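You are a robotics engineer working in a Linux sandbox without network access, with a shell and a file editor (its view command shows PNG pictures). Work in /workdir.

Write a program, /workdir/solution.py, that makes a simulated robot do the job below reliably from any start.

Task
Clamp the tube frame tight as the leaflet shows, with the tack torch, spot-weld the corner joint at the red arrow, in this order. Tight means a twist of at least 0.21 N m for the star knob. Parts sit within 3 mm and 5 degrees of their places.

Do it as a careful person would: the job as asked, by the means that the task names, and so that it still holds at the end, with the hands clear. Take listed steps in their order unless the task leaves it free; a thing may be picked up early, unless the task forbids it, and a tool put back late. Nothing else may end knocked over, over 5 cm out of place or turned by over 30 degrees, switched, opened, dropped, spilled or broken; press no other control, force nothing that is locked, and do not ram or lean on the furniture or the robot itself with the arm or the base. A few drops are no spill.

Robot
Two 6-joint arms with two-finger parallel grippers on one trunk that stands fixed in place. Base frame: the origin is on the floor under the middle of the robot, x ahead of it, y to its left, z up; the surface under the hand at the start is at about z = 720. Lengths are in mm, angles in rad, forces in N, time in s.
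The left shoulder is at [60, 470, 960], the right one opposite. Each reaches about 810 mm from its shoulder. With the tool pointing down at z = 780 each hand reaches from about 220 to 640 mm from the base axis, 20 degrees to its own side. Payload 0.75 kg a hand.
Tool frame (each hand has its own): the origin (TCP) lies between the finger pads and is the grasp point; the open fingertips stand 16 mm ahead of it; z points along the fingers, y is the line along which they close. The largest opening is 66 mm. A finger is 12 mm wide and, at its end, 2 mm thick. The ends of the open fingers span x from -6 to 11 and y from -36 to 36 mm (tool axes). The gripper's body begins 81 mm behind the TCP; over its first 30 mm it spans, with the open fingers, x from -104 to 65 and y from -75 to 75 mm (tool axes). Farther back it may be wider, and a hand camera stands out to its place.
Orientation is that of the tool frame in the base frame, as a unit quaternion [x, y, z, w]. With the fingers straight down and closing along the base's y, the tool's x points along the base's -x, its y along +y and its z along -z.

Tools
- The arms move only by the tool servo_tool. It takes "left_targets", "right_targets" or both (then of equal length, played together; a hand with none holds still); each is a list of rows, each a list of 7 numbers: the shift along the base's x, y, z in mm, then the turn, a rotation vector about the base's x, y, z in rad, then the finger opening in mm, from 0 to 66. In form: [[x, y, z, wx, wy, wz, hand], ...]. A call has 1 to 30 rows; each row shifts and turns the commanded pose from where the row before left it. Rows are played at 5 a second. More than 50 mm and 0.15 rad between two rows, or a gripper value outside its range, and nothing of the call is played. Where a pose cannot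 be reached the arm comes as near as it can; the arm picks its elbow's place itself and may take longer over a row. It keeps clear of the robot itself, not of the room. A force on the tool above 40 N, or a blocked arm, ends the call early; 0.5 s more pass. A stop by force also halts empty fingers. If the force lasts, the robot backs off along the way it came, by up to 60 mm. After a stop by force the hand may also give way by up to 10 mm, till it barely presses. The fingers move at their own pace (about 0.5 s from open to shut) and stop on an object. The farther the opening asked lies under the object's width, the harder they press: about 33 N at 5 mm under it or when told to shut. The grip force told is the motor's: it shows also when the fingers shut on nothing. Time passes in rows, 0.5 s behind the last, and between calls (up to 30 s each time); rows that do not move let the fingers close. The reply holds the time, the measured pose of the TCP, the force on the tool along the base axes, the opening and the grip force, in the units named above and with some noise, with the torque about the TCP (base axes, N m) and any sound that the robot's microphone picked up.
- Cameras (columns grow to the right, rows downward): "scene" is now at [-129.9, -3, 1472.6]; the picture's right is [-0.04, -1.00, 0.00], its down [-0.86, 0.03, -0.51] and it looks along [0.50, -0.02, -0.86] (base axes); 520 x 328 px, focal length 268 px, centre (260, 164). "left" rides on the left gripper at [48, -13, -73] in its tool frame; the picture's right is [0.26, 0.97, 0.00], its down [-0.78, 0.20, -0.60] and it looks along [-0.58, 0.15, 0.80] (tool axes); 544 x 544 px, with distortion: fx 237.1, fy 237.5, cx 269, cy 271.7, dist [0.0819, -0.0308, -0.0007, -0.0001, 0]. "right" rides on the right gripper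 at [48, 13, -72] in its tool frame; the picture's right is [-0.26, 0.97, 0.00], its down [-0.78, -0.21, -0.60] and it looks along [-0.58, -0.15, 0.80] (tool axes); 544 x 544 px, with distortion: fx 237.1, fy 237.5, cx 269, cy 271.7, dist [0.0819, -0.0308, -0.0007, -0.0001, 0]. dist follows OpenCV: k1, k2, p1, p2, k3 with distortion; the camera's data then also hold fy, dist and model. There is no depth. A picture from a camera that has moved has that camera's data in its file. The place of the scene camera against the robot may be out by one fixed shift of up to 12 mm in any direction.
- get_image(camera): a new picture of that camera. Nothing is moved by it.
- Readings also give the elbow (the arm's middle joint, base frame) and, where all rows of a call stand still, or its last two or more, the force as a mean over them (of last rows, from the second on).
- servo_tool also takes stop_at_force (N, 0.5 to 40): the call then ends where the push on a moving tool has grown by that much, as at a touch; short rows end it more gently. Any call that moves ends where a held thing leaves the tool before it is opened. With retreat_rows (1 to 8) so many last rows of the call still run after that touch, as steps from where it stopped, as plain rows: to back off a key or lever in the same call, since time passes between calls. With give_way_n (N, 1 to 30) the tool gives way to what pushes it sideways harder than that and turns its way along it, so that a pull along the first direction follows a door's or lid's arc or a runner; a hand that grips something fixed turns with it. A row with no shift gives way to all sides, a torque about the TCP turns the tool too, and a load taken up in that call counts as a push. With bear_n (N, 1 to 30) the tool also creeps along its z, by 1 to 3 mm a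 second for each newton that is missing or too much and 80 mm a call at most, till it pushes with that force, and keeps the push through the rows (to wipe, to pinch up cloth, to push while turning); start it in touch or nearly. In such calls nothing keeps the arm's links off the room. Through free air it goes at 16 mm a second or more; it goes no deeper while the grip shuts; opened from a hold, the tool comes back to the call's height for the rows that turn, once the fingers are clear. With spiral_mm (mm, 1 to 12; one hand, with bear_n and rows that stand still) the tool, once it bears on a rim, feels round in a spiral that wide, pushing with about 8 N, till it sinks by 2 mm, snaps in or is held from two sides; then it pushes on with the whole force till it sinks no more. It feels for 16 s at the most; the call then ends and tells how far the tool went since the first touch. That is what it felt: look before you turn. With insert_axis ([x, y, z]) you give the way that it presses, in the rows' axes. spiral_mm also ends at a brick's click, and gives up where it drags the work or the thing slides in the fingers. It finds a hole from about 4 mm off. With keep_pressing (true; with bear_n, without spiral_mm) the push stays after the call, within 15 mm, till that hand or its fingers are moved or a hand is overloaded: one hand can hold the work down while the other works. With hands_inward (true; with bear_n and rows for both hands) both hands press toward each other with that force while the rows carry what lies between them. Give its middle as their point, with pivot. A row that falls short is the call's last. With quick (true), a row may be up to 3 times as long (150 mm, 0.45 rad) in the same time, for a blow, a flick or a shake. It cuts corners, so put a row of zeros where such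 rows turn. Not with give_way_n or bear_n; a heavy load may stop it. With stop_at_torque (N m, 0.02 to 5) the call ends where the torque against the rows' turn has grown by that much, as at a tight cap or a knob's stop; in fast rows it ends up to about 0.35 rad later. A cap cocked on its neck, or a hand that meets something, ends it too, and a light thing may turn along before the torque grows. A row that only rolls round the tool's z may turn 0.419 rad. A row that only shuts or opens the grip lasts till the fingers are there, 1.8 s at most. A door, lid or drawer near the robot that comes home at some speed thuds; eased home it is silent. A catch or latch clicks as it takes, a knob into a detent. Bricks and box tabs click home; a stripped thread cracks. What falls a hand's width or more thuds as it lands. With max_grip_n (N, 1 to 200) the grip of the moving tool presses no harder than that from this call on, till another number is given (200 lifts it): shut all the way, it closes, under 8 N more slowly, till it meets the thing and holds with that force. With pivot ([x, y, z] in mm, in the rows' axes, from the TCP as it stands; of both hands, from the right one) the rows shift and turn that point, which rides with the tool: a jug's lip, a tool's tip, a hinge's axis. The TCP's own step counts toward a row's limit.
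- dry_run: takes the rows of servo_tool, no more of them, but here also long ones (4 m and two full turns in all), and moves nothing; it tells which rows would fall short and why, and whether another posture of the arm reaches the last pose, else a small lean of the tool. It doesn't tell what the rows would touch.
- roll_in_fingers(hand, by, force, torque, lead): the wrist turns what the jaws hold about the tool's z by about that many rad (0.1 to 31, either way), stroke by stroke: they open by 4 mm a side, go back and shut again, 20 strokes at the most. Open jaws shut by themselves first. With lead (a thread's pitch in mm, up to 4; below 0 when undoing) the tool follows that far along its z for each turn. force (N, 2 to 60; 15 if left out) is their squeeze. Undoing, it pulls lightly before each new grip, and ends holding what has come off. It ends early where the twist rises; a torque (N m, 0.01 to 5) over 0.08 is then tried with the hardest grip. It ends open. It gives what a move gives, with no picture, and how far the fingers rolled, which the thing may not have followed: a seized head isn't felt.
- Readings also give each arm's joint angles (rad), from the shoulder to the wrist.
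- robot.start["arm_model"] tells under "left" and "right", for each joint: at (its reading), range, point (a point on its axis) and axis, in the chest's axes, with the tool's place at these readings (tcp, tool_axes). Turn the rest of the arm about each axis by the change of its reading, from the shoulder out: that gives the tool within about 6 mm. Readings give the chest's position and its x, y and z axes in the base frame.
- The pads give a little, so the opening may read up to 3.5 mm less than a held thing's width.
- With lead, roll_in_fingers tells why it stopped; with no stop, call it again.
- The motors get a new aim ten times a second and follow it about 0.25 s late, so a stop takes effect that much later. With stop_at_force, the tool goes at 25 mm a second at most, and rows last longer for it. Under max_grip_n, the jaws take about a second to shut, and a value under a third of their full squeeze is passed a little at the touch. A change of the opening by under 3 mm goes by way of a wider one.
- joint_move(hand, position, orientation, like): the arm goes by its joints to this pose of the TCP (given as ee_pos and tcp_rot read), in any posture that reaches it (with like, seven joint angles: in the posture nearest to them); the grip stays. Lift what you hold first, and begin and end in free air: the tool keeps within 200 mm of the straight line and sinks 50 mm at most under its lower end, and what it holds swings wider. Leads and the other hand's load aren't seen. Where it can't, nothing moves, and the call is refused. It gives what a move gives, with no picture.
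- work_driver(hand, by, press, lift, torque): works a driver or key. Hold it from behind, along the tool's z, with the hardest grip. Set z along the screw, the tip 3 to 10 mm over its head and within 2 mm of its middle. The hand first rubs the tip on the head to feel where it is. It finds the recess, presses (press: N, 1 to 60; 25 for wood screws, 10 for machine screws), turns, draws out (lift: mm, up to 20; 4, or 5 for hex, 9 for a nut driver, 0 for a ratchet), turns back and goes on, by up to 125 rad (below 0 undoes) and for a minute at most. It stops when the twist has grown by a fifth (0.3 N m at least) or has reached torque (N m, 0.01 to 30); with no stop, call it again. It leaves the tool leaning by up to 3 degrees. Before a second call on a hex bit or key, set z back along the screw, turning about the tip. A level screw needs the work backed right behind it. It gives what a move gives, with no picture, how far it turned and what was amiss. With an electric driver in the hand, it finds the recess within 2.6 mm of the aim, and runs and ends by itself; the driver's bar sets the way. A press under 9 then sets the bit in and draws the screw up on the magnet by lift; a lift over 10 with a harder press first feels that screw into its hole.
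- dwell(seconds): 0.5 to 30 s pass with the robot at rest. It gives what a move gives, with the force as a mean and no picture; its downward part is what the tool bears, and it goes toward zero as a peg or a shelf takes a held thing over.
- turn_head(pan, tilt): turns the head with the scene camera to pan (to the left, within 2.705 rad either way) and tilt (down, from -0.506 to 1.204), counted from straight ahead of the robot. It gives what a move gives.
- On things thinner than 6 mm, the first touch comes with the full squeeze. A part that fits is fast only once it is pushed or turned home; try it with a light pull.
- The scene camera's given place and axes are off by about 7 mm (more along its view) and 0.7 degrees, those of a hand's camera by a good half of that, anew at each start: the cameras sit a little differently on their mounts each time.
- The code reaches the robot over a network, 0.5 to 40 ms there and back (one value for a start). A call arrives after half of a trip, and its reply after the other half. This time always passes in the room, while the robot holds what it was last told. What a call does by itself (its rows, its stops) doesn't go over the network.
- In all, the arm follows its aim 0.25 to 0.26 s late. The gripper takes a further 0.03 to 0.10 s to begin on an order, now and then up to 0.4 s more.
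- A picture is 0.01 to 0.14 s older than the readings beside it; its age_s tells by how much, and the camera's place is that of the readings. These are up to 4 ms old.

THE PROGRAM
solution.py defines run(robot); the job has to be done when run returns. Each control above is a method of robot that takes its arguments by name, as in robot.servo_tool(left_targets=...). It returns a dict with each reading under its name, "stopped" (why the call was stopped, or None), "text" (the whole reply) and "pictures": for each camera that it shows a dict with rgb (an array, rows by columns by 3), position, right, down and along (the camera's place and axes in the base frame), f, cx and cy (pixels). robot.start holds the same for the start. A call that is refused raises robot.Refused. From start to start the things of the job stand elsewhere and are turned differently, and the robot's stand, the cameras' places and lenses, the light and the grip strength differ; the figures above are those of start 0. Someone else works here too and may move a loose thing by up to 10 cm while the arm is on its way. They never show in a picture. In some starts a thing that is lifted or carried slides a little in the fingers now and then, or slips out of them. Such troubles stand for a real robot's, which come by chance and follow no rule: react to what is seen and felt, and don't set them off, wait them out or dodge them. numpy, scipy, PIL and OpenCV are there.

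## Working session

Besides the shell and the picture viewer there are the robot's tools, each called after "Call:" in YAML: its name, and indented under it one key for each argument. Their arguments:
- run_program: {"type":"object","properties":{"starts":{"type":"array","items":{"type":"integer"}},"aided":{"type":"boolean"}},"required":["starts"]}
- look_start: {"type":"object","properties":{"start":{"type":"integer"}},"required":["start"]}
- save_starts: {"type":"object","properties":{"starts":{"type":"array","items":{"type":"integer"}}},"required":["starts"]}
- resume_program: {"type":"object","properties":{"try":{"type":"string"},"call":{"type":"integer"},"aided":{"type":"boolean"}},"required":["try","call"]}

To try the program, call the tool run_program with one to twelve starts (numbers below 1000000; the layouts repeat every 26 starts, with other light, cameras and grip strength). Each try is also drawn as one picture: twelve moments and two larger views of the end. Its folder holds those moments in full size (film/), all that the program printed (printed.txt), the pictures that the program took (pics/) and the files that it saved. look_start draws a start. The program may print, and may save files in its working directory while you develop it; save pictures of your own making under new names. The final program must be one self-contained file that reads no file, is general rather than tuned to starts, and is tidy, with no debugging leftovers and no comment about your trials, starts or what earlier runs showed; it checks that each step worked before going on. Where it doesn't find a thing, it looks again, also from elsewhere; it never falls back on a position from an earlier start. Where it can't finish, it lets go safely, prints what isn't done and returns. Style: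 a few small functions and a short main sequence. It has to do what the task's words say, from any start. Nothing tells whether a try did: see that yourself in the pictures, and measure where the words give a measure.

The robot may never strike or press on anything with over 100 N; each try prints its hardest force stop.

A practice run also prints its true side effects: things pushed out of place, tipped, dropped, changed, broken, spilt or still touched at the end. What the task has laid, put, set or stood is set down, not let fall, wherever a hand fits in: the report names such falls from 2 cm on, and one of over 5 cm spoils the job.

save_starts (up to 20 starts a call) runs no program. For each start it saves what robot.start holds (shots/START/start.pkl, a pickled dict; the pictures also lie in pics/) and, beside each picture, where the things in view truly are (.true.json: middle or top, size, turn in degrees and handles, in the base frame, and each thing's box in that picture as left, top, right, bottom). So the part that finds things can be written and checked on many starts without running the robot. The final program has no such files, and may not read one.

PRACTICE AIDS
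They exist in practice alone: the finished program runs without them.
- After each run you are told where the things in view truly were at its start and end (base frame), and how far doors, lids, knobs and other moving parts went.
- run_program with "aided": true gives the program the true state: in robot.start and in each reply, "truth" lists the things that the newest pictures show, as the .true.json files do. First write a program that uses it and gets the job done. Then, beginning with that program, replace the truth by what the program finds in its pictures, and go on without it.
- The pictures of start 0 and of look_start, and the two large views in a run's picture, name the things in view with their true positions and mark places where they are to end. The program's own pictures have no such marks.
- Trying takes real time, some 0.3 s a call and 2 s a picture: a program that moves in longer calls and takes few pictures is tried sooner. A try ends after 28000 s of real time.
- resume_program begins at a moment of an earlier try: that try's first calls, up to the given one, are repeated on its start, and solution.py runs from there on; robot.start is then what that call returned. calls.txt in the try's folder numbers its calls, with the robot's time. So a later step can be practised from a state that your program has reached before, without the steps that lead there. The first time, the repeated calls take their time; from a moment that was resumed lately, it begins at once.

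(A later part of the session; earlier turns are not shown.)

```bash
cd /workdir && cat src/d_arm.py src/e_plan.py
```

```text
# ---------------------------------------------------------------- arms

UPPER_ARM, BEND, FOREARM, HAND = 305.85, 0.196, 300.0, 199.8
REACH, SHOULDER_END, SWIVEL, OPEN = 598.0, 1.215, 2.8, 66.0
STIFFNESS = np.array([1, 6, 5, 0.6, 1, 0.3])
CALIBRATION_PRIOR = np.array([15] * 3 + [0.02] * 3 + [0.04] * 6 + [4] * 3 + [0.007] * 3)
FINGERTIP = shift(2, 0, 16)
FINGER = np.array([(16, -4, 8, 0, 2), (-35, -27, 30, 3, 23), (-55, -27, 30, 5, 25), (-70, -22, 22, 7, 27)])
HAND_BODY = np.concatenate([box_points(half, spacing) + centre for centre, half, spacing in (
    ((0, 0, -86), (23, 76, 14), 12), ((53, 0, -81), (11, 22, 11), 8),
    ((-86, 0, -116), (27, 23, 22), 12), ((0, 0, -165), (38, 38, 60), 25))])
HAND_BOXES = [span(-30, 30, -45, 45, -70, 16), span(-113, 64, -76, 76, -140, -70), span(-40, 40, -40, 40, -230, -140)]
FINGER_POINTS = np.array([(x, y, z) for z, x0, x1, y0, y1 in np.array(
    [np.interp(np.arange(-16, 71, 5), -FINGER[:, 0], column) for column in FINGER.T]).T
    for x in np.linspace(x0, x1, int((x1 - x0) / 7) + 2) for y in (y0, y1)])


def finger(side, width):
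    """Points on one finger, in the tool's frame."""
    return (FINGER_POINTS + [0, width / 2, 0]) * [1, side, 1]


def hand_points(width):
    return np.concatenate([finger(-1, width), finger(1, width), HAND_BODY])


def wrist_of(pose):
    return pose[:3, 3] - HAND * pose[:3, 2]


def lead(q, way):
    """How far a joint's aim must lie beyond q, against its sag and against its friction on that way."""
    lever = np.sin(q[1] + BEND)
    friction, sag = np.array([1.8, 12.7 + 11 * lever, 7, 1.5, 4, 2.8]), np.array([0, 13.5 + 19 * lever, 9, 0, 0, 0])
    return (way * friction - sag) / 1000


def line(start, goal, pace):
    """Poses from after one pose straight up to another, `pace` mm apart at most."""
    way, spin = goal[:3, 3] - start[:3, 3], untwist(inv(start) @ goal)[3:]
    count = int(max(norm(way), 200 * norm(spin)) / pace) + 1
    return [shift(*u * way) @ start @ twist([0, 0, 0, *u * spin]) for u in np.arange(1, count + 1) / count]


class Arm:
    """One arm. Its joints stick within a band about their aim, which every move makes up for;
    its true pose differs from the read one by a model that is fitted to views of the jig."""

    def __init__(self, robot, side):
        self.robot, self.side, self.sign = robot, side, -1 if side == "left" else 1
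        self.shoulder = np.add(robot.start["arm_model"][side]["point"][1], robot.start["chest position"])
        self.base = self.fitted_base = self.rough_base = np.eye(4)
        self.offsets, self.views, self.push = np.zeros(6), [], 0
        self.mount = self.read_mount = self.nominal_mount()
        self.grip, self.parked = OPEN, False
        self.load = self.hold = self.first_hold = self.way_back = None
        self.note(robot.start)
        self.anchor()

    def nominal_mount(self):
        right, along = np.array([-0.2564 * self.sign, 0.9666, 0]), np.array([-0.5769, -0.153 * self.sign, 0.8024])
        return frame((48.3, 13 * self.sign, -71.8), right, np.cross(along, right), along)

    def forward(self, q):
        """The tool's pose in the robot's frame as these joint readings tell it."""
        s = self.sign
        return (shift(*self.shoulder) @ rz(s * q[0]) @ ry(q[1] + BEND) @ shift(z=UPPER_ARM) @ ry(q[2] - BEND)
                @ shift(z=FOREARM) @ rz(s * q[3]) @ ry(q[4]) @ rz(s * q[5]) @ shift(z=HAND))

    def backward(self, pose):
        w = wrist_of(pose) - self.shoulder
        fold = np.arccos(np.clip((w @ w - UPPER_ARM ** 2 - FOREARM ** 2) / (2 * UPPER_ARM * FOREARM), -1, 0.98))
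        lean = np.arctan2(norm(w[:2]), w[2]) - np.arctan2(FOREARM * np.sin(fold), UPPER_ARM + FOREARM * np.cos(fold))
        heading = np.arctan2(w[1], w[0])
        m = ry(-lean - fold) @ rz(-heading) @ pose
        return np.array([self.sign * heading, lean - BEND, fold + BEND, self.sign * np.arctan2(m[1, 2], m[0, 2]),
                         np.arccos(np.clip(m[2, 2], -1, 1)), self.sign * np.arctan2(m[2, 1], -m[2, 0])])

    def pose_at(self, q):
        return self.base @ self.forward(q + self.offsets)

    def joints_for(self, pose):
        return self.backward(inv(self.base) @ pose) - self.offsets

    @property
    def pose(self):
        return self.pose_at(self.q)

    @property
    def root(self):
        return apply(self.base, self.shoulder)

    def spare_reach(self, pose, swivel=1.5):
        """By how many mm the arm could reach farther than this pose; below 0 if it cannot take it."""
        distance = norm(wrist_of(pose) - self.root)
        if not 200 < distance < REACH + 4:
            return -1.0
        q = self.joints_for(pose)
        if abs(q[3]) > swivel or not 0.25 < q[4] < 2.1 or abs(q[5]) > 2.92:
            return -1.0
        return min(REACH - distance, REACH - norm(wrist_of(self.forward(q)) - self.shoulder), 450 * (SHOULDER_END - q[1]))

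    def rest_pose(self):
        return self.base @ shift(*self.shoulder + [300, -60 * self.sign, -20]) @ DOWN

    def view_of(self, spot, ahead, aside, height, yaw, lean):
        """A pose near a spot, counted along the way from the shoulder to it, and drawn back into reach."""
        heading = flat(*spot, 0, np.arctan2(*(spot - self.root[:2])[::-1]))
        poses = [heading @ shift(ahead - back, aside, height) @ ry(-lean * DEG) @ rz(yaw * DEG) @ DOWN
                 for back in range(0, 400, 10)]
        return next((pose for pose in poses if self.spare_reach(pose) > 12), self.rest_pose())

    def way_over(self, start, goal, height):
        """Rows of joint values: straight up to that height, over by the joints, and straight down."""
        up, down = (shift(z=max(height - pose[2, 3], 0)) @ pose for pose in (start, goal))
        a, b = self.joints_for(up), self.joints_for(down)
        count = int(max(norm(up[:3, 3] - down[:3, 3]) / 36, abs(b - a).max() / 0.13)) + 2
        shares = np.linspace(0, 1, count + 1)[1:]
        over = [a + (b - a) * (u + u * u * (3 - 2 * u)) / 2 for u in shares]
        rise, sink = ([self.joints_for(pose) for pose in line(*ends, 18)] for ends in ((start, up), (down, goal)))
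        return rise + over + sink

    def note(self, reply):
        self.reply, self.width = reply, reply[self.side + "_grip_width"]
        read = shift(*reply[self.side + "_ee_pos"])
        read[:3, :3] = Rotation.from_quat(reply[self.side + "_tcp_rot"]).as_matrix()
        self.q = self.backward(read)
        self.twist = float(np.dot(reply[self.side + "_ft_torque"], read[:3, 2]))
        self.place_load()

    def place_load(self):
        if self.load:
            self.load.pose = self.pose @ self.hold

    def anchor(self, aim=None):
        """Starts afresh from where the arm is; the robot's own aim is known only if it is given."""
        self.aim, self.aim_known = self.forward(self.q) if aim is None else aim, aim is not None
        self.target, self.farthest, self.way, self.bias = self.q, self.q, np.zeros(6), np.zeros(6)

    def yielding(self, q):
        """The change of the joints' aims that pushes straight down, for each mm that the tool would give."""
        drop = np.array([(self.forward(q) - self.forward(q + step))[2, 3] for step in np.eye(6) / 1000]) * 1000
        return drop / STIFFNESS / (drop @ (drop / STIFFNESS))

    def rows_to(self, q):
        joints = q + self.bias + lead(q, self.way) + self.push * self.yielding(q)
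        joints[1:3] = min(joints[1], SHOULDER_END), max(joints[2], BEND + 0.15)
        aim = self.forward(joints)
        step = np.r_[aim[:3, 3] - self.aim[:3, 3], untwist(aim @ inv(self.aim))[3:]]
        count = int(max(norm(step[:3]) / 48, norm(step[3:]) / 0.145)) + 1
        self.aim, self.target = aim, q
        return [[*step / count, self.grip]] * count

    def send(self, rows):
        """Plays rows. Gives True unless they were cut short."""
        for first in range(0, len(rows), 30):
            targets = [[float(v) for v in row] for row in rows[first:first + 30]]
            self.note(self.robot.servo_tool(**{self.side + "_targets": targets}))
            cut = self.reply["stopped"] or "out of reach" in self.reply["text"]
            if cut:
                log("cut short", self.side, self.reply["stopped"], self.reply["text"].split("\n")[0])  #DBG
                self.anchor()
            if self.load and self.width < 2 * self.load.half[1] - 9:
                part, self.load = self.load, None
                part.lost = True
                raise Again(f"the {part.kind} slipped out")
            if cut:
                return False
        return True

    def rows_along(self, joints):
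        rows = []
        for q in joints:
            turned = np.where(abs(q - self.farthest) > 0.0012, np.sign(q - self.farthest), self.way)
            self.farthest = np.where(turned * (q - self.farthest) > 0, q, self.farthest)
            shoulder_turned, self.way = turned[1] != self.way[1], turned
            if shoulder_turned:
                rows += self.rows_to(self.target)
            rows += self.rows_to(q)
        return rows

    def play(self, joints, free=True):
        """Goes through rows of joint values. In free air, what is left of the error is learnt."""
        self.parked = False
        done = self.send(self.rows_along(joints) + [[0] * 6 + [self.grip]] * free)
        if done and free:
            self.bias = np.clip(self.bias + 0.55 * (self.target - self.q), -0.06, 0.06)
        return done

    def straight(self, goals, pace):
        """Rows of joint values along straight lines through world poses, at `pace` mm a row."""
        poses = [self.pose_at(self.target)]
        for goal in goals:
            poses += line(poses[-1], goal, pace)
        return [self.joints_for(pose) for pose in poses[1:]]

    def go(self, *goals, pace=12.0, free=True):
        return self.play(self.straight(goals, pace), free)

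    def settle(self, goal, tolerance, tries=4):
        """Goes to a pose, again and again till the tool is within the tolerances along its own axes.
        Gives False if something holds it far off."""
        for attempt in range(tries):
            self.go(goal)
            error = abs(apply(inv(goal), self.pose[:3, 3]))
            if (error < tolerance).all() or attempt and error.max() > 6:
                break
        return error.max() < 6

    def relax(self):
        """Stops pushing, and stays where it is."""
        self.way, self.farthest = np.zeros(6), self.q
        self.send(self.rows_to(self.q))

    def set_grip(self, width, rows=4):
        self.grip = float(np.clip(width, 0, OPEN))
        return self.send([[0] * 6 + [self.grip]] * rows)

    def wait(self, seconds):
        self.note(self.robot.dwell(seconds=seconds))

    def jump(self, pose):
        """Moves by the robot's own planner, after which its aim is known."""
        q = self.joints_for(pose)
        aim = self.forward(q + lead(q, 0))
        self.note(self.robot.joint_move(hand=self.side, position=aim[:3, 3].tolist(),
                                        orientation=Rotation.from_matrix(aim[:3, :3]).as_quat().tolist(),
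                                        like=np.insert(q, 2, 0).tolist()))
        self.anchor(aim)

    def picture(self):
        pic = Picture(self.robot.get_image(camera=self.side)["pictures"][self.side])
        self.q = self.backward(pic.read @ inv(self.read_mount))
        pic.pose = self.pose @ self.mount
        for side in (-1, 1):
            points = apply(inv(self.mount), finger(side, self.width + 0.7))
            for near in (points[:len(points) // 2], points[len(points) // 3:]):
                hull = cv2.convexHull(pic.pixels(near[near[:, 2] > 5]).round().astype(np.int32))
                cv2.fillConvexPoly(pic.hidden, hull, 1.0)
        pic.hidden = cv2.dilate(pic.hidden, np.ones((3, 3)))
        return pic

    def calibrate(self, pic, spread):
        """Adds a view of the jig, and fits base, joint offsets and camera mount to all views."""
        def errors(y):
            x = y * CALIBRATION_PRIOR
            self.base, self.offsets = twist(x[:6]) @ self.rough_base, x[6:12]
            self.mount = self.read_mount @ twist(x[12:])
            return np.concatenate([weight @ untwist(inv(pose) @ self.pose_at(q) @ self.mount)
                                   for q, pose, weight in self.views] + [y])

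        noise = spread + np.diag([0.5] * 3 + [0.0018] * 3) ** 2
        self.views.append((self.q, pic.pose, np.linalg.cholesky(inv(noise)).T))
        errors(least_squares(errors, np.zeros(18), loss="soft_l1", f_scale=2.0).x)
        self.fitted_base = self.base


# ---------------------------------------------------------------- planning

STUD_TOP = 40.0
STUDS = [span(-4, 4, y - 4, y + 4, 0, STUD_TOP) for y in (-100, 100)]
PLATE = span(-135, 135, -190, 190, TABLE, 0)
JIG = [PLATE] + [span(*block, 0, BLOCK_TOP) for block in BLOCKS]
GROUND = [span(-195, 530, -615, 615, -60, TABLE - 5), PLATE, span(-113.5, 113.5, -173.5, 173.5, TABLE, 3)]
SURROUNDINGS = [span(272, 500, 50, 490, TABLE, 400), span(335, 600, -620, -290, TABLE, 400),
                span(520, 700, -900, 900, TABLE, 900)]
BUTTON_BOX = [span(-42, 22, -38, 34, -45, -3), span(-18, 12, -14, 14, -3, 7)]
TRUNK = [span(-300, 195, -620, 620, 0, 835), span(-60, 165, 365, 575, 0, 1000), span(-60, 165, -575, -365, 0, 1000)]
STAND = [span(-73, 71, -32, 32, -103, -96), *(span(x - 6, x + 6, -28, 28, -103, -3) for x in (-50, 50))]
GRIP_DEPTH = {"clamp bar": 8.0, "star knob": 15.0}
RESTS = ([(-58, y, np.pi / 2) for y in (0, -50, 50, -100, 100)] + [(x, 0, 0) for x in (-28, 0, 28)]
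         + [(-165, y, np.pi / 2) for y in (0, -80, 80)])
FINGER_GAP, HOVER, STROKE, REGRASP_COST = 4.0, 28.0, np.pi / 3, 7.0


def clearance(points, boxes):
    """The least distance between the points and the boxes."""
    low, high = points.min(0), points.max(0)
    near = [box for box in boxes
            if (abs(box[0][:3, 3] - (low + high) / 2) < (high - low) / 2 + abs(box[0][:3, :3]) @ box[1] + 30).all()]
    return min([30.0] + [distance_to(box, points).min() for box in near])


def grasps(part):
    """Ways to hold a part by its top: (cost, the tool's pose in the part's frame). The hand leans along it."""
    length, _, top = part.half
    offsets = {160: (0, 25, 50, 70, 90, 110), 79.5: (0, 20, 40, 55), 39.5: (0, 12, 24), 16: (0,)}[length]
    for offset in sorted({*offsets, *(-o for o in offsets)}):
        for lean in (-36, -28, -20, -10, 0, 12, 24, 33, 40, 47):
            depth = GRIP_DEPTH.get(part.kind, 11.0) - 6 * abs(np.sin(lean * DEG))
            grasp = shift(offset, 0, top - depth) @ ry(-lean * DEG) @ DOWN @ inv(FINGERTIP)
            mark = apply(inv(grasp), [-106 if part.kind == "clamp bar" else -length, 0, top])
            unseen = mark[0] - 48 > 0.2 * (mark[2] + 72) and part.kind != "long tube"
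            grazing = part.kind == "star knob" and lean > 24
            yield (offset / 45) ** 2 * (1 + length / 160) + ((lean + 5) / 24) ** 2 + unseen + 8 * grazing, grasp


def equal_poses(part, pose):
    """The poses that the part's symmetry makes the same."""
    count = 24 if part.kind == "star knob" else 2
    return [(0.0, pose @ rz(2 * np.pi * k / count)) for k in range(count)]


def skewed_poses(part, pose):
    """Also poses a little off, into which the shutting fingers turn the part."""
    poses = equal_poses(part, pose)
    if part.kind == "star knob":
        return poses
    yaws = (0, -15, 15, -30, 30) if part.half[0] < 100 else (0,)
    return [(cost + (roll / 6) ** 2 + (yaw / 9) ** 2, p @ rz(yaw * DEG) @ rx(roll * DEG))
            for cost, p in poses for roll in (0, -9, 9, -18, 18) for yaw in yaws]


def opening_for(part, grasp):
    """The opening with which the fingers pass a part, from the tool's pose in the part's frame."""
    if part.kind == "star knob":
        return 2 * (part.half[1] + FINGER_GAP)
    along, _, up = abs(grasp[:3, 1])
    return 2 * (part.half[1] + FINGER_GAP) + 45 * along + 22 * up


class Stop:
    """How a hand takes or leaves a part: the tool's pose there and the shift by which it comes and goes."""

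    def __init__(self, cost, tool, away, opening):
        self.cost, self.tool, self.away, self.opening = cost, tool, away, opening


def best_stop(arm, part, grasp, poses, at, boxes, sweep=(0,)):
    """The best stop for this grasp at one of the poses of a part that lies `at`; None if there is none.
    `sweep` gives the turns about the vertical that the hand must be able to make there."""
    best = Stop(np.inf, None, None, None)
    for cost, pose in sorted(poses, key=lambda item: item[0]):
        tool = pose @ grasp
        if cost > best.cost or norm(wrist_of(tool) - arm.root) > REACH:
            continue
        tools = [pose @ rz(angle) @ grasp for angle in sweep]
        spare = min(arm.spare_reach(shift(z=z) @ t) for t in tools for z in (0, HOVER))
        cost += 6 * np.exp(-spare / 8) + 0.15 * abs(arm.joints_for(tool)[5])
        if spare < 0 or cost > best.cost or np.ptp([arm.joints_for(t)[5] for t in tools]) > 3.5:
            continue
        opening = opening_for(part, inv(at) @ tool)
        hand = hand_points(opening)
        room = min(clearance(apply(t, hand), boxes) for t in tools)
        load = apply(at, part.points[part.points[:, 2] > 9]) if part.kind == "star knob" else np.zeros((0, 3))
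        for extra, away in enumerate((np.array([0, 0, HOVER]), -2 * HOVER * tool[:3, 2] * [1, 1, 0.35])):
            swept = np.concatenate([np.r_[apply(tool, hand), load] + u * away for u in (0.4, 0.7, 1.0, 1.6)])
            free = min(room, clearance(swept, boxes)) if room > 0 else -1
            total = cost + extra + 12 * np.exp(-free / 2.5)
            if free > 0 and total < best.cost and arm.spare_reach(shift(*away) @ tool) >= 0:
                best = Stop(total, tool, away, opening)
            if free >= min(room, 8):
                break
    return best if best.cost < np.inf else None


def rests_for(part, supports, others):
    """The poses in which the part would lie steady and free, to be taken anew."""
    for place in RESTS:
        rested = lay(part.kind, *place, supports)
        bottom, spread = rested.pose[2, 3] - part.half[2], grid(*[np.linspace(-1, 1, 21)] * 2, [0])
        borne = spread[heights_under(apply(rested.pose, spread * part.half), supports) > bottom - 1, :2]
        around = apply(rested.pose, spread * (part.half + 6))
        if (min(*borne.max(0), *-borne.min(0)) > 0.35 and heights_under(around, supports).max() < bottom + 1
                and clearance(around, others) > 4 and norm(rested.pose[:2, 3] - part.pose[:2, 3]) > 20):
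            yield rested.pose


class Leg:
    """One carry: an arm takes the part with a grasp and leaves it at a pose."""

    def __init__(self, arm, grasp, take, leave, cost):
        self.arm, self.grasp, self.take, self.leave, self.cost = arm, grasp, take, leave, cost


def plan_leg(arms, part, goal, rests, boxes):
    """The first carry on the cheapest way to the goal: straight there, or to one of the rests,
    where the part can be taken anew. Gives it and whether it ends at the goal; None if there is no way."""
    sweep = (0, -STROKE / 2, STROKE / 2) if part.kind == "star knob" else (0,)
    ways = []
    for arm, (cost, grasp) in itertools.product(arms, grasps(part)):
        take = best_stop(arm, part, grasp, skewed_poses(part, part.pose), part.pose, boxes)
        leave = best_stop(arm, part, grasp, equal_poses(part, goal), goal, boxes, sweep)
        ways.append((arm, grasp, cost, take, leave))
    plans = [(Leg(arm, grasp, take, leave, 2 * cost + take.cost + leave.cost), True)
             for arm, grasp, cost, take, leave in ways if take and leave]
    for rest in rests:
        if any(leg.cost < REGRASP_COST + 4 for leg, _ in plans):
            break
        first, second = [], []
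        for arm, grasp, cost, take, leave in ways:
            stop = best_stop(arm, part, grasp, equal_poses(part, rest), rest, boxes) if take or leave else None
            if stop and take:
                first.append(Leg(arm, grasp, take, stop, cost + take.cost + stop.cost))
            if stop and leave:
                second.append(2 * cost + stop.cost + leave.cost)
        if first and second:
            leg = min(first, key=lambda leg: leg.cost)
            leg.cost += min(second) + REGRASP_COST
            plans.append((leg, False))
    return min(plans, key=lambda plan: plan[0].cost, default=None)
```

```bash
cd /workdir && cat src/f_cell.py src/g_fit.py
```

```text
# ---------------------------------------------------------------- the work cell

SCENE_ERROR = np.array([10, 10, 10, 0.012, 0.012, 0.012])
UNCALIBRATED = np.array([15, 15, 15, 0.06, 0.06, 0.06])
CALIBRATED = np.array([1.5, 1.5, 1.5, 0.005, 0.005, 0.005])
ASKEW, SLIDE, FAR_SLIDE, PULLED_BY_LEAD = np.array([(1, 1, 0.3, 0.002, 0.01, 0.01), (1, 0.03, 0.7, 0.001, 0.03, 0.0007),
                                                    (3, 0.3, 3, 0.002, 0.15, 0.003), (0, 0.5, 0, 0.01, 0, 0.04)])
JIG_VIEWS = ((-170, 0, 200, 0, 0), (-110, 70, 110, -25, -10), (-110, -70, 110, 25, -10), (-60, 0, 80, 0, 20),
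             (-40, -50, 90, 70, 15), (0, 0, 120, 130, 25), (20, 0, 90, 160, 25), (-130, 0, 75, 0, 0),
             (-40, 50, 90, -70, 15), (0, 0, 120, -130, 25))
SPOTS = list(np.array([(-90, -340), (-90, -500), (80, -310), (100, -520), (220, -400), (200, -220), (-165, -170),
                       (-165, 0), (0, -110), (0, 90), (180, -50), (-110, 270), (100, 270), (-110, 450), (100, 450)]))


class Cell:
    """The bench as the robot knows it."""

    def __init__(self, robot):
        self.robot, self.parts = robot, []
        self.arms = self.left, self.right = [Arm(robot, side) for side in ("left", "right")]
        self.fixed, self.joint, self.button, self.base = [], None, None, np.eye(4)

    def covers(self, without=None):
        """What can hide other things from a camera."""
        return STUDS + [box for part in self.parts if part is not without for box in part.boxes]

    def obstacles(self, without=None):
        return self.fixed + self.covers(without)

    def other(self, arm):
        return self.right if arm is self.left else self.left

    def in_way_of(self, arm):
        return self.obstacles(arm.load) + carried(self.other(arm).pose, HAND_BOXES)

    def supports(self):
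        return JIG + [part.box for part in self.parts if part.placed]

    def scene_picture(self):
        pic = Picture(self.robot.get_image(camera="scene")["pictures"]["scene"])
        pic.pose = self.base @ pic.read
        return pic

    def find_station(self):
        """Finds the jig, its arrow, the torch and START with the head's camera."""
        for arm in self.arms:
            arm.jump(arm.rest_pose())
            arm.parked = True
        self.base = shift(z=TABLE - BENCH_HEIGHT)
        for pan, tilt in ((None, None), (0, 1.0), (-0.3, 0.9), (0.3, 0.9)):
            if pan is not None:
                self.robot.turn_head(pan=pan, tilt=tilt)
            pic = self.scene_picture()
            if match_blocks(pic, SCENE_ERROR) and track_jig(pic, SCENE_ERROR, reaches=(3, 2, 1.5)) is not None:
                self.joint, torch, self.button = find_joint(pic), find_torch(pic), find_button(pic)
                if self.joint is not None and torch and self.button:
                    break
        else:
            raise Failed("the jig with its arrow, the torch and START are not all to be seen")
        self.base, self.parts = pic.pose @ inv(pic.read), [torch]
        for arm in self.arms:
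            arm.base = arm.fitted_base = arm.rough_base = self.base
        self.fixed = (GROUND + SURROUNDINGS + carried(self.base, TRUNK)
                      + carried(torch.pose, STAND) + carried(self.button.pose, BUTTON_BOX))

    def calibrate(self, arm):
        self.make_room(arm)
        for view in JIG_VIEWS:
            self.travel(arm, arm.view_of((0, 0), *view))
            pic = arm.picture()
            if arm.views or match_blocks(pic, UNCALIBRATED):
                spread = track_jig(pic, UNCALIBRATED)
                log("calib", arm.side, getattr(pic, "info", None), (pic.pose - arm.pose @ arm.mount)[:3, 3])  #DBG
                if spread is not None:
                    arm.calibrate(pic, spread)
        log("calibrated", arm.offsets * 1000, untwist(inv(arm.read_mount) @ arm.mount) * [1, 1, 1, 1000, 1000, 1000])  #DBG
        if len(arm.views) < 6:
            raise Failed(f"the {arm.side} camera does not see the jig well enough")

    def look(self, arm):
        """A picture from the hand. Where it shows the jig, it corrects the arm's pose."""
        base, arm.base = arm.base, arm.fitted_base
        pic = arm.picture()
        if track_jig(pic, CALIBRATED, self.covers(), (6, 3, 1.5)) is None:
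            pic.pose = base @ inv(arm.base) @ pic.pose
        arm.base = pic.pose @ inv(arm.pose @ arm.mount) @ arm.base
        arm.place_load()
        self.robot.note(kind="look", side=arm.side, cam=pic.pose, tool=arm.pose, width=arm.width, mount=arm.mount, parts=[(p.kind, p.pose) for p in self.parts], load=self.parts.index(arm.load) if arm.load in self.parts else None, info=getattr(pic, "info", None))  #DBG
        return pic

    def route(self, arm, goal, width):
        """Rows of joint values that lead to a pose over whatever is in the way, no higher than needed."""
        boxes, points = self.in_way_of(arm), hand_points(width)[::2]
        if arm.load:
            points = np.r_[points, apply(arm.hold, arm.load.points)]
        start, ways = arm.pose_at(arm.target), []
        wanted = min(18, *(clearance(apply(pose, points), boxes) - 2 for pose in (start, goal)))
        for height in np.arange(min(start[2, 3], goal[2, 3], 290), 300, 15):
            joints = arm.way_over(start, goal, height)
            ways.append((min(clearance(apply(arm.pose_at(q), points), boxes) for q in joints), joints))
            if ways[-1][0] >= wanted:
                return joints
        log("tight travel", max(way[0] for way in ways), wanted)  #DBG
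        return max(ways, key=lambda way: way[0] // 2)[1]

    def travel(self, arm, goal, grip=None):
        """Moves to a pose; where the arm is stopped, it rises and sets out anew."""
        arm.grip = arm.grip if grip is None else grip
        for _ in range(3):
            if not arm.aim_known:
                arm.go(shift(z=40) @ arm.pose)
                arm.jump(arm.pose)
            if arm.play(self.route(arm, goal, max(arm.width, arm.grip))):
                return
        raise Failed(f"the {arm.side} arm is blocked")

    def park(self, arm):
        if not arm.parked:
            arm.base = arm.fitted_base
            self.travel(arm, arm.rest_pose(), OPEN)
            arm.parked = True

    def make_room(self, arm):
        self.park(self.other(arm))

    def survey(self):
        """Finds the parts that lie on the table or got lost anew."""
        self.let_go()
        lost = [part.pose[:2, 3] for part in self.parts if part.lost and part.kind == "star knob"]
        self.parts = [part for part in self.parts if not part.lost and (not part.on_table or part.kind == "star knob")]
        found = find_bars(self.scene_picture(), self.parts, self.supports())
        for part in sorted(found, key=lambda part: -part.score):
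            if self.missing(part.kind):
                self.parts.append(part)
        log("survey", [(p.kind[:3], *map(round, p.pose[:3, 3]), round(yaw_of(p.pose) / DEG), round(float(p.score), 1)) for p in found])  #DBG
        if self.right.views:
            self.seek_knobs(lost + sorted(SPOTS, key=lambda spot: min([norm(spot - at) for at in lost] or [0])))

    def view(self, spot):
        """A hand's picture of a spot on the bench."""
        arm = self.right if spot[1] < 100 else self.left
        self.make_room(arm)
        poses = [arm.view_of(spot, ahead, 0, 135, 0, 0) for ahead in range(-45, -300, -40)]
        self.travel(arm, next(pose for pose in [*poses, arm.rest_pose()] if self.free(arm, pose)), OPEN)
        return self.look(arm)

    def free(self, arm, pose, margin=8):
        return arm.spare_reach(pose) >= 0 and clearance(apply(pose, hand_points(OPEN)), self.in_way_of(arm)) > margin

    def seek_knobs(self, spots):
        """Looks at the spots in turn till both knobs are known, and more closely at what may be one."""
        doubtful = []
        while spots and self.missing("star knob"):
            spot = spots.pop(0)
            for knob in find_knobs(self.view(spot), (*spot, TABLE + 20), 220, self.supports()):
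                at = knob.pose[:2, 3]
                log("knob?", spot, at, knob.score, self.robot.truth(knob))  #DBG
                if any(norm(at - part.pose[:2, 3]) < 28 for part in self.parts if part.kind == "star knob"):
                    continue
                if knob.score > 14 and self.missing("star knob"):
                    self.parts.append(knob)
                elif all(norm(at - other) > 28 for other in doubtful):
                    doubtful.append(at)
                    spots.insert(0, at)

    def missing(self, kind):
        return COUNTS[kind] - sum(part.kind == kind for part in self.parts)

    def views(self, arm, stop, count):
        """Pictures of what lies at a stop, from above it; two are taken from both sides."""
        axis, pics = (stop.tool @ arm.mount)[:3, 2], []
        for aside in (0,) if count == 1 else (-35, 35, -70, 70, 0):
            for back in (-60 * axis + [0, 0, 45], -30 * axis + [0, 0, 60], [0, 0, 80], [0, 0, 30] + stop.away):
                pose = shift(*back) @ stop.tool @ shift(y=aside)
                if len(pics) < count and self.free(arm, pose):
                    self.travel(arm, pose, OPEN)
                    pics.append(self.look(arm))
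                    break
        if not pics:
            self.travel(arm, shift(*stop.away) @ stop.tool, stop.opening)
        return pics or [self.look(arm)]

    def refind(self, pics, part, along, aside):
        """Measures a lying part that may be so many mm off. Gives how it was moved."""
        before, uneven = part.pose, 4.0 if len(pics) > 1 else 0.01
        reach = max(along, aside) * pics[0].focal[0] / norm(part.pose[:3, 3] - pics[0].pose[:3, 3])
        sigma = np.array([along, aside, uneven, 1e-5, uneven / part.half[0], aside / 100])
        ends = "all" if part.on_table else "clear"
        score = fit_box(pics, part, sigma, (reach, reach / 2.5, 2), self.covers(part), ends)
        log("refind", part.kind, round(float(score), 2), getattr(part, "info", None), untwist(inv(before) @ part.pose) * [1, 1, 1, 57, 57, 57], self.robot.truth(part))  #DBG
        if score < 0.5:
            part.pose, part.lost = before, True
            raise Again(f"the {part.kind} is not where it was")
        return part.pose @ inv(before)

    def watch(self, arm):
        """Measures how the held part sits in the fingers. At first it may sit askew, later it may slide."""
        pic, part, fresh = self.look(arm), arm.load, arm.first_hold is None
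        before = arm.pose @ (arm.hold if fresh else arm.first_hold)
        usual = np.maximum(ASKEW if fresh else SLIDE, (part.kind == "tack torch") * PULLED_BY_LEAD)
        for sigma, reaches in ((usual, (7, 3, 1.5)), (np.maximum(usual, FAR_SLIDE), (30, 14, 6, 3, 1.5))):
            part.pose = before
            score = fit_box([pic], part, sigma, reaches, self.covers(part), "clear")
            log("watch", round(float(score), 2), getattr(part, "info", None), untwist(inv(before) @ part.pose) * [1, 1, 1, 57, 57, 57], self.robot.truth(part))  #DBG
            if score >= 0.5:
                arm.hold = inv(arm.pose) @ part.pose
                arm.first_hold = arm.hold if fresh or sigma is not usual else arm.first_hold
                break
        arm.place_load()

    def take(self, leg, part):
        """Picks a part up, after checking from close by that it still lies there."""
        arm, stop = leg.arm, leg.take
        self.make_room(arm)
        tool = self.refind(self.views(arm, stop, 1 if part.on_table else 2), part, 10, 10) @ stop.tool
        self.travel(arm, shift(*stop.away) @ tool, stop.opening)
        tool = self.refind([self.look(arm)], part, 1.2, 4) @ tool
        arm.settle(shift(*0.8 * stop.away) @ tool, (4, 1.5, 4))
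        if not arm.settle(tool, (3, 1.5, 2)):
            arm.go(shift(*stop.away) @ tool)
            raise Again(f"the fingers did not get down to the {part.kind}")
        lying = inv(arm.pose) @ part.pose
        arm.set_grip(0, 1)
        log("gripped", arm.width, untwist(inv(tool) @ arm.pose)[:3], arm.reply[arm.side + "_gripper_force"])  #DBG
        if abs(arm.width - 2 * part.half[1] + 2) > 4.5:
            part.lost = True
            arm.set_grip(stop.opening, 1)
            arm.go(shift(*stop.away) @ tool)
            raise Again(f"the fingers missed the {part.kind}")
        arm.load, arm.hold, arm.first_hold = part, inv(leg.grasp), None
        arm.hold[[0, 2], 3] = lying[[0, 2], 3]
        arm.way_back = arm.base, Leg(arm, leg.grasp, None, Stop(0, tool, stop.away, stop.opening), 0)
        arm.go(shift(*stop.away) @ tool, pace=8)
        self.watch(arm)

    def steer(self, arm, pose, tolerance):
        """Lowers the held part to a pose, again and again till its ends are within the tolerances along its axes."""
        for attempt in range(8):
            arm.go(shift(z=7) @ pose @ inv(arm.hold), pose @ inv(arm.hold))
            if not attempt:
                self.watch(arm)
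            error = arm.load.off(pose)
            log("steer", error.ravel())  #DBG
            if (abs(error) < np.array(tolerance) * (1 + attempt / 8)).all():
                return

    def release(self, arm, stop):
        arm.relax()
        part, arm.load = arm.load, None
        arm.set_grip(stop.opening, 1)
        arm.go(shift(*stop.away) @ arm.pose, pace=8)
        return part

    def set_down(self, leg):
        """Lays the held part on a rest."""
        arm, pose = leg.arm, leg.leave.tool @ inv(leg.grasp)
        self.travel(arm, shift(*leg.leave.away) @ pose @ inv(arm.hold))
        self.steer(arm, shift(z=leg.leave.away[2] / 2) @ pose, (3, 2, 5))
        arm.go(shift(z=-4) @ pose @ inv(arm.hold), pace=4, free=False)
        self.release(arm, leg.leave).pose = pose

    def put_back(self, arm):
        """Lays the held part where it was taken from."""
        arm.base, leg = arm.way_back
        self.set_down(leg)

    def choose(self, kind, goal):
        """A loose part of this kind, its next carry, and whether that ends at the goal."""
        for arm in self.arms:
            arm.base = arm.fitted_base
        loose, plans = [part for part in self.parts if not part.placed], []
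        for part in sorted(loose, key=lambda part: norm(part.pose[:2, 3] - goal[:2, 3]) - 20 * part.pose[2, 3]):
            if part.kind == kind and not any(plan[1].cost < 20 for plan in plans):
                rests = rests_for(part, self.supports(), STUDS + [other.box for other in loose if other is not part])
                plan = plan_leg(self.arms, part, goal, rests, self.obstacles(part))
                plans += [(part, *plan)] if plan else []
        if not plans:
            raise Again(f"no {kind} is within reach")
        return min(plans, key=lambda plan: plan[1].cost)

    def bring(self, kind, goal, fit):
        """Sees to it that a part of this kind is at the goal, where `fit` puts it in. Gives the part."""
        for part in self.parts:
            if part.placed and norm(part.pose[:3, 3] - goal[:3, 3]) < 12:
                return part
        for _ in range(4):
            part, leg, last = self.choose(kind, goal)
            log("LEG", kind, goal[:2, 3], "from", part.pose[:3, 3].round(), leg.arm.side, "s", (leg.grasp @ FINGERTIP)[0, 3].round(), "lean", (np.arcsin(leg.grasp[0, 2]) / DEG).round(), "cost", np.array([leg.cost, leg.take.cost, leg.leave.cost]), last or (leg.leave.tool @ inv(leg.grasp))[:3, 3])  #DBG
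            self.take(leg, part)
            if last:
                fit(self, leg)
                part.pose, part.placed = goal, True
                return part
            self.set_down(leg)
        raise Again(f"the {kind} does not get to its place")

    def let_go(self):
        """Puts back what a hand holds, and takes both hands out of the way."""
        for arm in self.arms:
            if arm.load:
                self.make_room(arm)
                self.put_back(arm)
        for arm in self.arms:
            self.park(arm)

    def persist(self, step, *details):
        """Does a step. After a trouble it looks over the bench and begins the step anew."""
        for attempt in range(10):
            try:
                if attempt:
                    self.survey()
                return step(self, *details)
            except Again as trouble:
                print(f"Looking again: {trouble}.")
                log("AGAIN", trouble)  #DBG
        raise Failed("too many troubles")


# ---------------------------------------------------------------- fitting the tubes

def tipped(seat, part, end, along, height, slope):
    """The part's pose with one end that far along and above its seat, and the other end `slope` mm higher."""
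    corner = shift(end * part.half[0], 0, -part.half[2])
    return seat @ shift(end * along, 0, height) @ corner @ ry(end * slope / (2 * part.half[0])) @ inv(corner)


def lower(cell, arm, seat, rim, tolerance, tries):
    """Aligns the held part just above what stands `rim` mm over its seat and lowers it past that.
    Where it lands on top, it is lifted and tried again, later also a little aside. Gives whether it got past."""
    for attempt in range(tries):
        aim = seat @ shift(*circle(7)[3 * attempt % 7] * max(attempt - 3, 0) / 6)
        cell.steer(arm, shift(z=rim + 5) @ aim, tolerance)
        arm.go(shift(z=rim - 9) @ aim @ inv(arm.hold), pace=3, free=False)
        log("lowered", arm.load.off(seat).ravel())  #DBG
        if arm.load.off(seat)[:, 2].mean() < rim - 3.5:
            return True
    return False


def press_home(arm, seat):
    """Pushes the held part lightly till it is down."""
    for push in (2, 5, 8):
        arm.push = push
        arm.go(seat @ inv(arm.hold), pace=3, free=False)
        log("press", arm.load.off(seat).ravel())  #DBG
        if arm.load.off(seat)[:, 2].mean() < 1.2:
            break
    arm.push = 0


def insert_tube(cell, leg):
    """Dips one end between the neighbours, slides it up to one of them, and lowers the other end."""
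    arm, seat = leg.arm, leg.leave.tool @ inv(leg.grasp)
    tube = arm.load
    rim = BLOCK_TOP if tube.kind == "long tube" else 20.0
    end = max((-1, 1), key=lambda end: min(arm.spare_reach(tipped(seat, tube, end, 0, rim, 10) @ leg.grasp), 25))
    for _ in range(4):
        cell.travel(arm, shift(z=rim + 20) @ seat @ shift(x=18) @ inv(arm.hold))
        cell.watch(arm)
        cell.steer(arm, tipped(seat, tube, end, -5, rim + 8, 10), (2.5, 1.5, 4.0))
        steps = ((-5, rim - 8, 10), (3, rim - 8, 10), (2, rim - 9, 0), (0, -1, 0))
        arm.go(*(tipped(seat, tube, end, *step) @ inv(arm.hold) for step in steps), pace=3, free=False)
        press_home(arm, seat)
        cell.watch(arm)
        log("in?", tube.off(seat).ravel())  #DBG
        if (tube.off(seat)[:, 2] < 5).all():
            break
    check_seat(cell, leg, seat)


def check_seat(cell, leg, seat):
    """Lets go of the part, and looks whether it is in its seat."""
    part = cell.release(leg.arm, leg.leave)
    pics, guess = cell.views(leg.arm, leg.leave, 2), part.pose
    sigma = np.array([0.01, 1.5, 3, 1e-5, 3 / part.half[0], 1.5 / part.half[0]])
    for part.pose, reaches in ((seat, (6, 3, 1.5)), (guess, (16, 7, 3, 1.5))):
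        score = fit_box(pics, part, sigma, reaches, cell.covers(part), "none")
        log("check", round(float(score), 2), getattr(part, "info", None), part.off(seat).ravel(), cell.robot.truth(part))  #DBG
        if score > 0.55:
            break
    part.lost = score < 0.4
    if part.lost or abs(part.off(seat)[:, 1]).max() > 2.2 or part.off(seat)[:, 2].max() > 3:
        raise Again(f"the {part.kind} is not in its seat")


def insert_bar(cell, leg):
    """Lowers the bar's holes over both studs."""
    arm, seat = leg.arm, leg.leave.tool @ inv(leg.grasp)
    rim = STUD_TOP - 20
    cell.travel(arm, shift(z=rim + 15) @ seat @ inv(arm.hold))
    cell.watch(arm)
    for _ in range(3):
        lower(cell, arm, seat, rim, (1.2, 1.2, 3), 12)
        cell.watch(arm)
        if (arm.load.off(seat)[:, 2] < rim - 2).all():
            break
    else:
        raise Failed("the bar does not go over the studs")
    press_home(arm, seat)
    check_seat(cell, leg, seat)
```

```bash
cd /workdir && cat src/h_knob.py; cat build.py; cat exp/q1.py; cat dbg.py; cat lg.sh
```

```text
# ---------------------------------------------------------------- the knobs

KNOB_STARTED, KNOB_HOME, KNOB_WIDTH, PITCH = 47.0, 40.0, 30.7, 1.25
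SNUG, TIGHT, WRIST_FRICTION = 0.12, 0.35, 0.08


def swing(arm, seat, grasp, start, end, hop=0.0):
    """Turns the hand about the stud; with open fingers it hops, so as to come down on its place."""
    shares = np.linspace(0, 1, int(abs(end - start) / 0.13) + 2)[1:]
    poses = [shift(z=hop) @ seat @ rz(start + u * (end - start)) @ grasp for u in shares]
    poses += [seat @ rz(end) @ grasp] if hop else []
    return arm.play([arm.joints_for(pose) for pose in poses], free=hop > 0)


def start_knob(cell, leg):
    """Sets the knob on its stud and gives it a first turn. A light pull tells whether the thread has taken."""
    arm, seat = leg.arm, leg.leave.tool @ inv(leg.grasp)
    cell.travel(arm, shift(z=20) @ seat @ rz(STROKE / 2) @ inv(arm.hold))
    for attempt in range(16):
        aim = seat @ shift(*circle(7)[3 * attempt % 7] * np.clip(attempt - 1, 0, 9) / 4)
        cell.steer(arm, shift(z=8) @ aim @ rz(STROKE / 2), (1, 1, 3))
        arm.go(shift(z=-2) @ aim @ rz(STROKE / 2) @ inv(arm.hold), pace=3, free=False)
        log("set on", untwist(inv(seat) @ arm.load.pose)[:3], cell.robot.truth(arm.load))  #DBG
        swing(arm, shift(z=-2) @ aim, inv(arm.hold), STROKE / 2, -STROKE / 2)
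        down = arm.pose
        arm.go(shift(z=10) @ down, pace=4, free=False)
        log("pulled", (arm.pose - down)[:3, 3], cell.robot.truth(arm.load))  #DBG
        if arm.pose[2, 3] - down[2, 3] < 4.5:
            cell.release(arm, leg.leave)
            return
        swing(arm, shift(z=10) @ aim, inv(arm.hold), -STROKE / 2, STROKE / 2)
    raise Failed("the knob does not take on its stud")


def best_turn(cell, knob, haste):
    """The arm, grasp and stop for turning a knob on its stud, and half of their stroke.
    In haste a wide stroke counts, otherwise an upright hand, which holds best."""
    ways = []
    for arm, (_, grasp), half in itertools.product(cell.arms, grasps(knob), np.array([30, 45, 60, 75]) * DEG):
        arm.base = arm.fitted_base
        sweep = np.linspace(-half, half, 5)
        stop = best_stop(arm, knob, grasp, equal_poses(knob, knob.pose), knob.pose, cell.obstacles(knob), sweep)
        cost = 8 * grasp[0, 2] ** 2 + 3 / half if haste else 25 * grasp[0, 2] ** 2 + half
        ways += [(cost + stop.cost, arm, grasp, stop, half)] if stop else []
    if not ways:
        raise Failed("the knob is out of reach")
    return min(ways, key=lambda way: way[0])[1:]


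def regrip(arm, seat, grasp, start, end):
    """Opens, turns the hand back and takes the knob anew. Gives whether it is in the fingers."""
    arm.set_grip(46, 1)
    for _ in range(4):
        if not swing(arm, seat, grasp, start, end, hop=6):
            break
        start, off = end, apply(inv(seat @ rz(end)), (arm.pose @ inv(grasp))[:3, 3])
        if (abs(off) < (2.5, 3, 2.5)).all():
            arm.set_grip(0, 1)
            log("regrip", arm.width, off)  #DBG
            return abs(arm.width - KNOB_WIDTH) < 2.5
    return False


def turn_knob(cell, knob, twist):
    """Turns a knob down in steps till the wrist feels this twist against it."""
    arm, grasp, stop, half = best_turn(cell, knob, twist < TIGHT)
    seat, step = stop.tool @ inv(grasp), (15 if twist < TIGHT else 5) * DEG
    log("TURN", arm.side, "lean", np.arcsin(grasp[0, 2]) / DEG, "half", half / DEG)  #DBG
    cell.make_room(arm)
    cell.refind(cell.views(arm, stop, 1), knob, 3, 3)
    knob.pose = seat
    cell.travel(arm, shift(*stop.away) @ stop.tool, 46)
    cell.look(arm)
    arm.settle(shift(z=12) @ seat @ rz(half) @ grasp, (2, 2, 4))
    angle, gripped_at, felt = half, None, 0
    for _ in range(int(16 * np.pi / step)):
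        if gripped_at is None or angle < -half + step / 2:
            start, angle = angle, half if angle < -half + 2.5 * step else angle
            if not regrip(arm, seat, grasp, start, angle):
                break
            gripped_at = (arm.pose @ inv(grasp))[:2, 3]
        start, angle = angle, -half if seat[2, 3] > KNOB_HOME + 0.9 and twist < TIGHT else angle - step
        if not swing(arm, seat, grasp, start, angle):
            break
        seat[2, 3] = max(seat[2, 3] - PITCH * (start - angle) / (2 * np.pi), KNOB_HOME)
        felt, drift = (-arm.twist - WRIST_FRICTION) / abs(grasp[2, 2]), norm((arm.pose @ inv(grasp))[:2, 3] - gripped_at)
        log("   twist", round(felt, 2), arm.width, round(drift, 1), cell.robot.yaw(knob))  #DBG
        if felt > twist:
            break
        if drift > 4.5 or arm.width < KNOB_WIDTH - 1.6:
            gripped_at = None
    arm.set_grip(46, 1)
    arm.go(shift(*stop.away) @ arm.pose, pace=8)
    if felt <= twist:
        raise Again("the knob is not tight yet")
    return felt


def clamp(cell, seat):
    """Sees to it that a knob sits on this stud and is tight."""
    knob = cell.bring("star knob", seat, start_knob)
    turn_knob(cell, knob, SNUG)
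    print(f"The knob is tight at {turn_knob(cell, knob, TIGHT):.2f} N m.")
import sys,glob,re
final='--final' in sys.argv
extra=[a for a in sys.argv[1:] if not a.startswith('--')]
src=''.join(open(f).read() for f in sorted(glob.glob('/workdir/src/*.py')))
if final: src=''.join(l for l in src.splitlines(True) if '#DBG' not in l)
open('/workdir/lib.py','w').write(src)
for e in extra: src+='\n\n'+open(e).read()
compile(src,'solution.py','exec')
open('/workdir/solution.py','w').write(src)
print(len(src.splitlines()),'lines')
def job(cell):
    cell.find_station()
    log('station',cell.joint,cell.parts[0].pose[:3,3],cell.button.pose[:3,3])
    cell.survey()
    for arm in cell.arms:
        cell.calibrate(arm)
    cell.survey()
    for kind, seat in (TUBE_SEATS[0],TUBE_SEATS[2]):
        cell.persist(Cell.bring, kind, seat, insert_tube)
    cell.let_go()
    cell.robot.checkpoint(cell)
    weld(cell)
    cell.let_go()
import pickle, time, traceback, os, json
import numpy as np
class Logged:
    """dev wrapper: logs calls and replies without pixels"""
    def __init__(s, robot):
        s._r=robot; s.log=[]; s.start=robot.start; s.Refused=robot.Refused; s.n=0; s.extra=[]; s.t=robot.start.get('t',0); s.tr=robot.start.get('truth'); s.J=None; s.g=None
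    def __getattr__(s,name):
        f=getattr(s._r,name)
        def call(**kw):
            rep=f(**kw); s.n+=1; s.t=rep.get('t',s.t)
            s.tr=rep.get('truth') or s.tr
            s.log.append((s.n,name,kw,{k:v for k,v in rep.items() if k!='pictures'}))
            for l in rep['text'].split('\n'):
                if any(w in l for w in ('sound','heard','click','thud','crack')): s.g['log']('SOUND',l)
            return rep
        return call
    def stamp(s): return f'[{s.n} {s.t:.0f}s]'
    def note(s,**kw): s.extra.append((s.n,kw))
    def things(s):
        t=s.tr
        if not t: return []
        if isinstance(t,dict): t=t.get('things') or sum((v if isinstance(v,list) else v.get('things',[]) for v in t.values()),[])
        return t
    def truth(s,part):
        if not s.tr: return ''
        b=s.g['CELL'].base; o=np.linalg.inv(b)[:3,3]
        J=np.array([round((o[0]-15)/50)*50+15,round((o[1]-40)/50)*50+40,732])
        c=[t for t in s.things() if t['name']==part.kind]
        if not c: return 'T?'
        t=min(c,key=lambda t:np.linalg.norm(np.array(t['centre'])-J-part.pose[:3,3]))
        yaw=np.degrees(np.arctan2(part.pose[1,0],part.pose[0,0]))
        return f"T-err {part.pose[:3,3]-(np.array(t['centre'])-J)} yaw {(yaw-t['yaw']+90)%180-90:.1f} tilt {t.get('tilt')}/{np.degrees(np.arccos(min(part.pose[2,2],1))):.1f}"
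    def checkpoint(s,cell):
        r=cell.robot
        cell.robot=None
        for a in cell.arms: a.robot=None
        st=dict(cell={k:v for k,v in cell.__dict__.items() if k not in('arms','left','right','parts','button')},button=getattr(cell,'button',None) and cell.button.pose,
                parts=[dict(p.__dict__) for p in cell.parts],
                arms=[{k:(v if k!='load' else (cell.parts.index(v) if v in cell.parts else None)) for k,v in a.__dict__.items() if k not in('reply','way_back')} for a in cell.arms])
        cell.robot=r
        for a in cell.arms: a.robot=r
        pickle.dump(st,open(f'state_{s.n}.pkl','wb')); s.g['log']('CHECKPOINT',s.n,'t',s.t); s.dump()
    def dump(s): pickle.dump((s.log,s.extra),open('log.pkl','wb'))
def restore(g,robot,f):
    st=pickle.load(open(f,'rb'))
    cell=g['Cell'].__new__(g['Cell']); cell.__dict__.update(st['cell']); cell.robot=robot; cell.parts=[]
    for d in st['parts']:
        p=g['Part'](d['kind'],d['pose']); p.__dict__.update(d); cell.parts.append(p)
    cell.button=g['Part']('start button',st['button']) if st.get('button') is not None else None
    cell.arms=[]
    for d in st['arms']:
        a=g['Arm'].__new__(g['Arm']); a.__dict__.update(d); a.robot=robot; a.load=None if d['load'] is None else cell.parts[d['load']]; a.reply=robot.start; cell.arms.append(a)
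    cell.left,cell.right=cell.arms
    return cell
def run(robot,g):
    robot=Logged(robot); robot.g=g; g['LOG']=open('dbg.txt','w'); t0=time.time()
    try:
        if robot.start.get('t',0)>0 and 'RESUME' in g:
            g['CELL']=cell=restore(g,robot,g['RESUME']); g['resumed'](cell)
        else:
            g['CELL']=cell=g['Cell'](robot); g['job'](cell)
    except BaseException:
        traceback.print_exc(file=g['LOG']); print(traceback.format_exc()[-400:])
    finally:
        robot.dump(); print('real',round(time.time()-t0),'s'); g['LOG'].close()
def _yaw(s,part):
    t=s.log[-1][3].get('truth')
    if not t: return ''
    b=s.g['CELL'].base; o=np.linalg.inv(b)[:3,3]
    J=np.array([round((o[0]-15)/50)*50+15,round((o[1]-40)/50)*50+40,732])
    c=[x for x in t if x['name']==part.kind and np.linalg.norm(np.array(x['centre'])-J-part.pose[:3,3])<30]
    return [(x['yaw'],x['centre'][2]-732) for x in c]
Logged.yaw=_yaw
def _torch(s):
    rep=next(l[3] for l in s.log[::-1] if 'right_ee_pos' in l[3]); t=rep.get('truth') or []
    g=s.g; b=g['CELL'].base; o=np.linalg.inv(b)[:3,3]
    J=np.array([round((o[0]-15)/50)*50+15,round((o[1]-40)/50)*50+40,732])
    R=g['CELL'].right; q=R.backward(_read(rep,'right')); out=[(R.pose_at(q)@R.hold@g['MOUTH'])[:3,3],rep['right_ft_force'][2]] if R.load else []
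    return out+[(x['yaw'],x['tilt'],np.array(x['handles'][0])-J) for x in t if x['name']=='tack torch']
def _read(rep,side):
    from scipy.spatial.transform import Rotation
    P=np.eye(4); P[:3,3]=rep[side+'_ee_pos']; P[:3,:3]=Rotation.from_quat(rep[side+'_tcp_rot']).as_matrix(); return P
Logged.torch=_torch
#!/bin/bash
# lg.sh RUN pattern [width]
cat /workdir/runs/$1*/dbg.txt | sed 's/array//g; s/np.float64//g; s/ \+/ /g; s/\[ /[/g; s/ \]/]/g' | grep -E "$2" | cut -c1-${3:-150}
```

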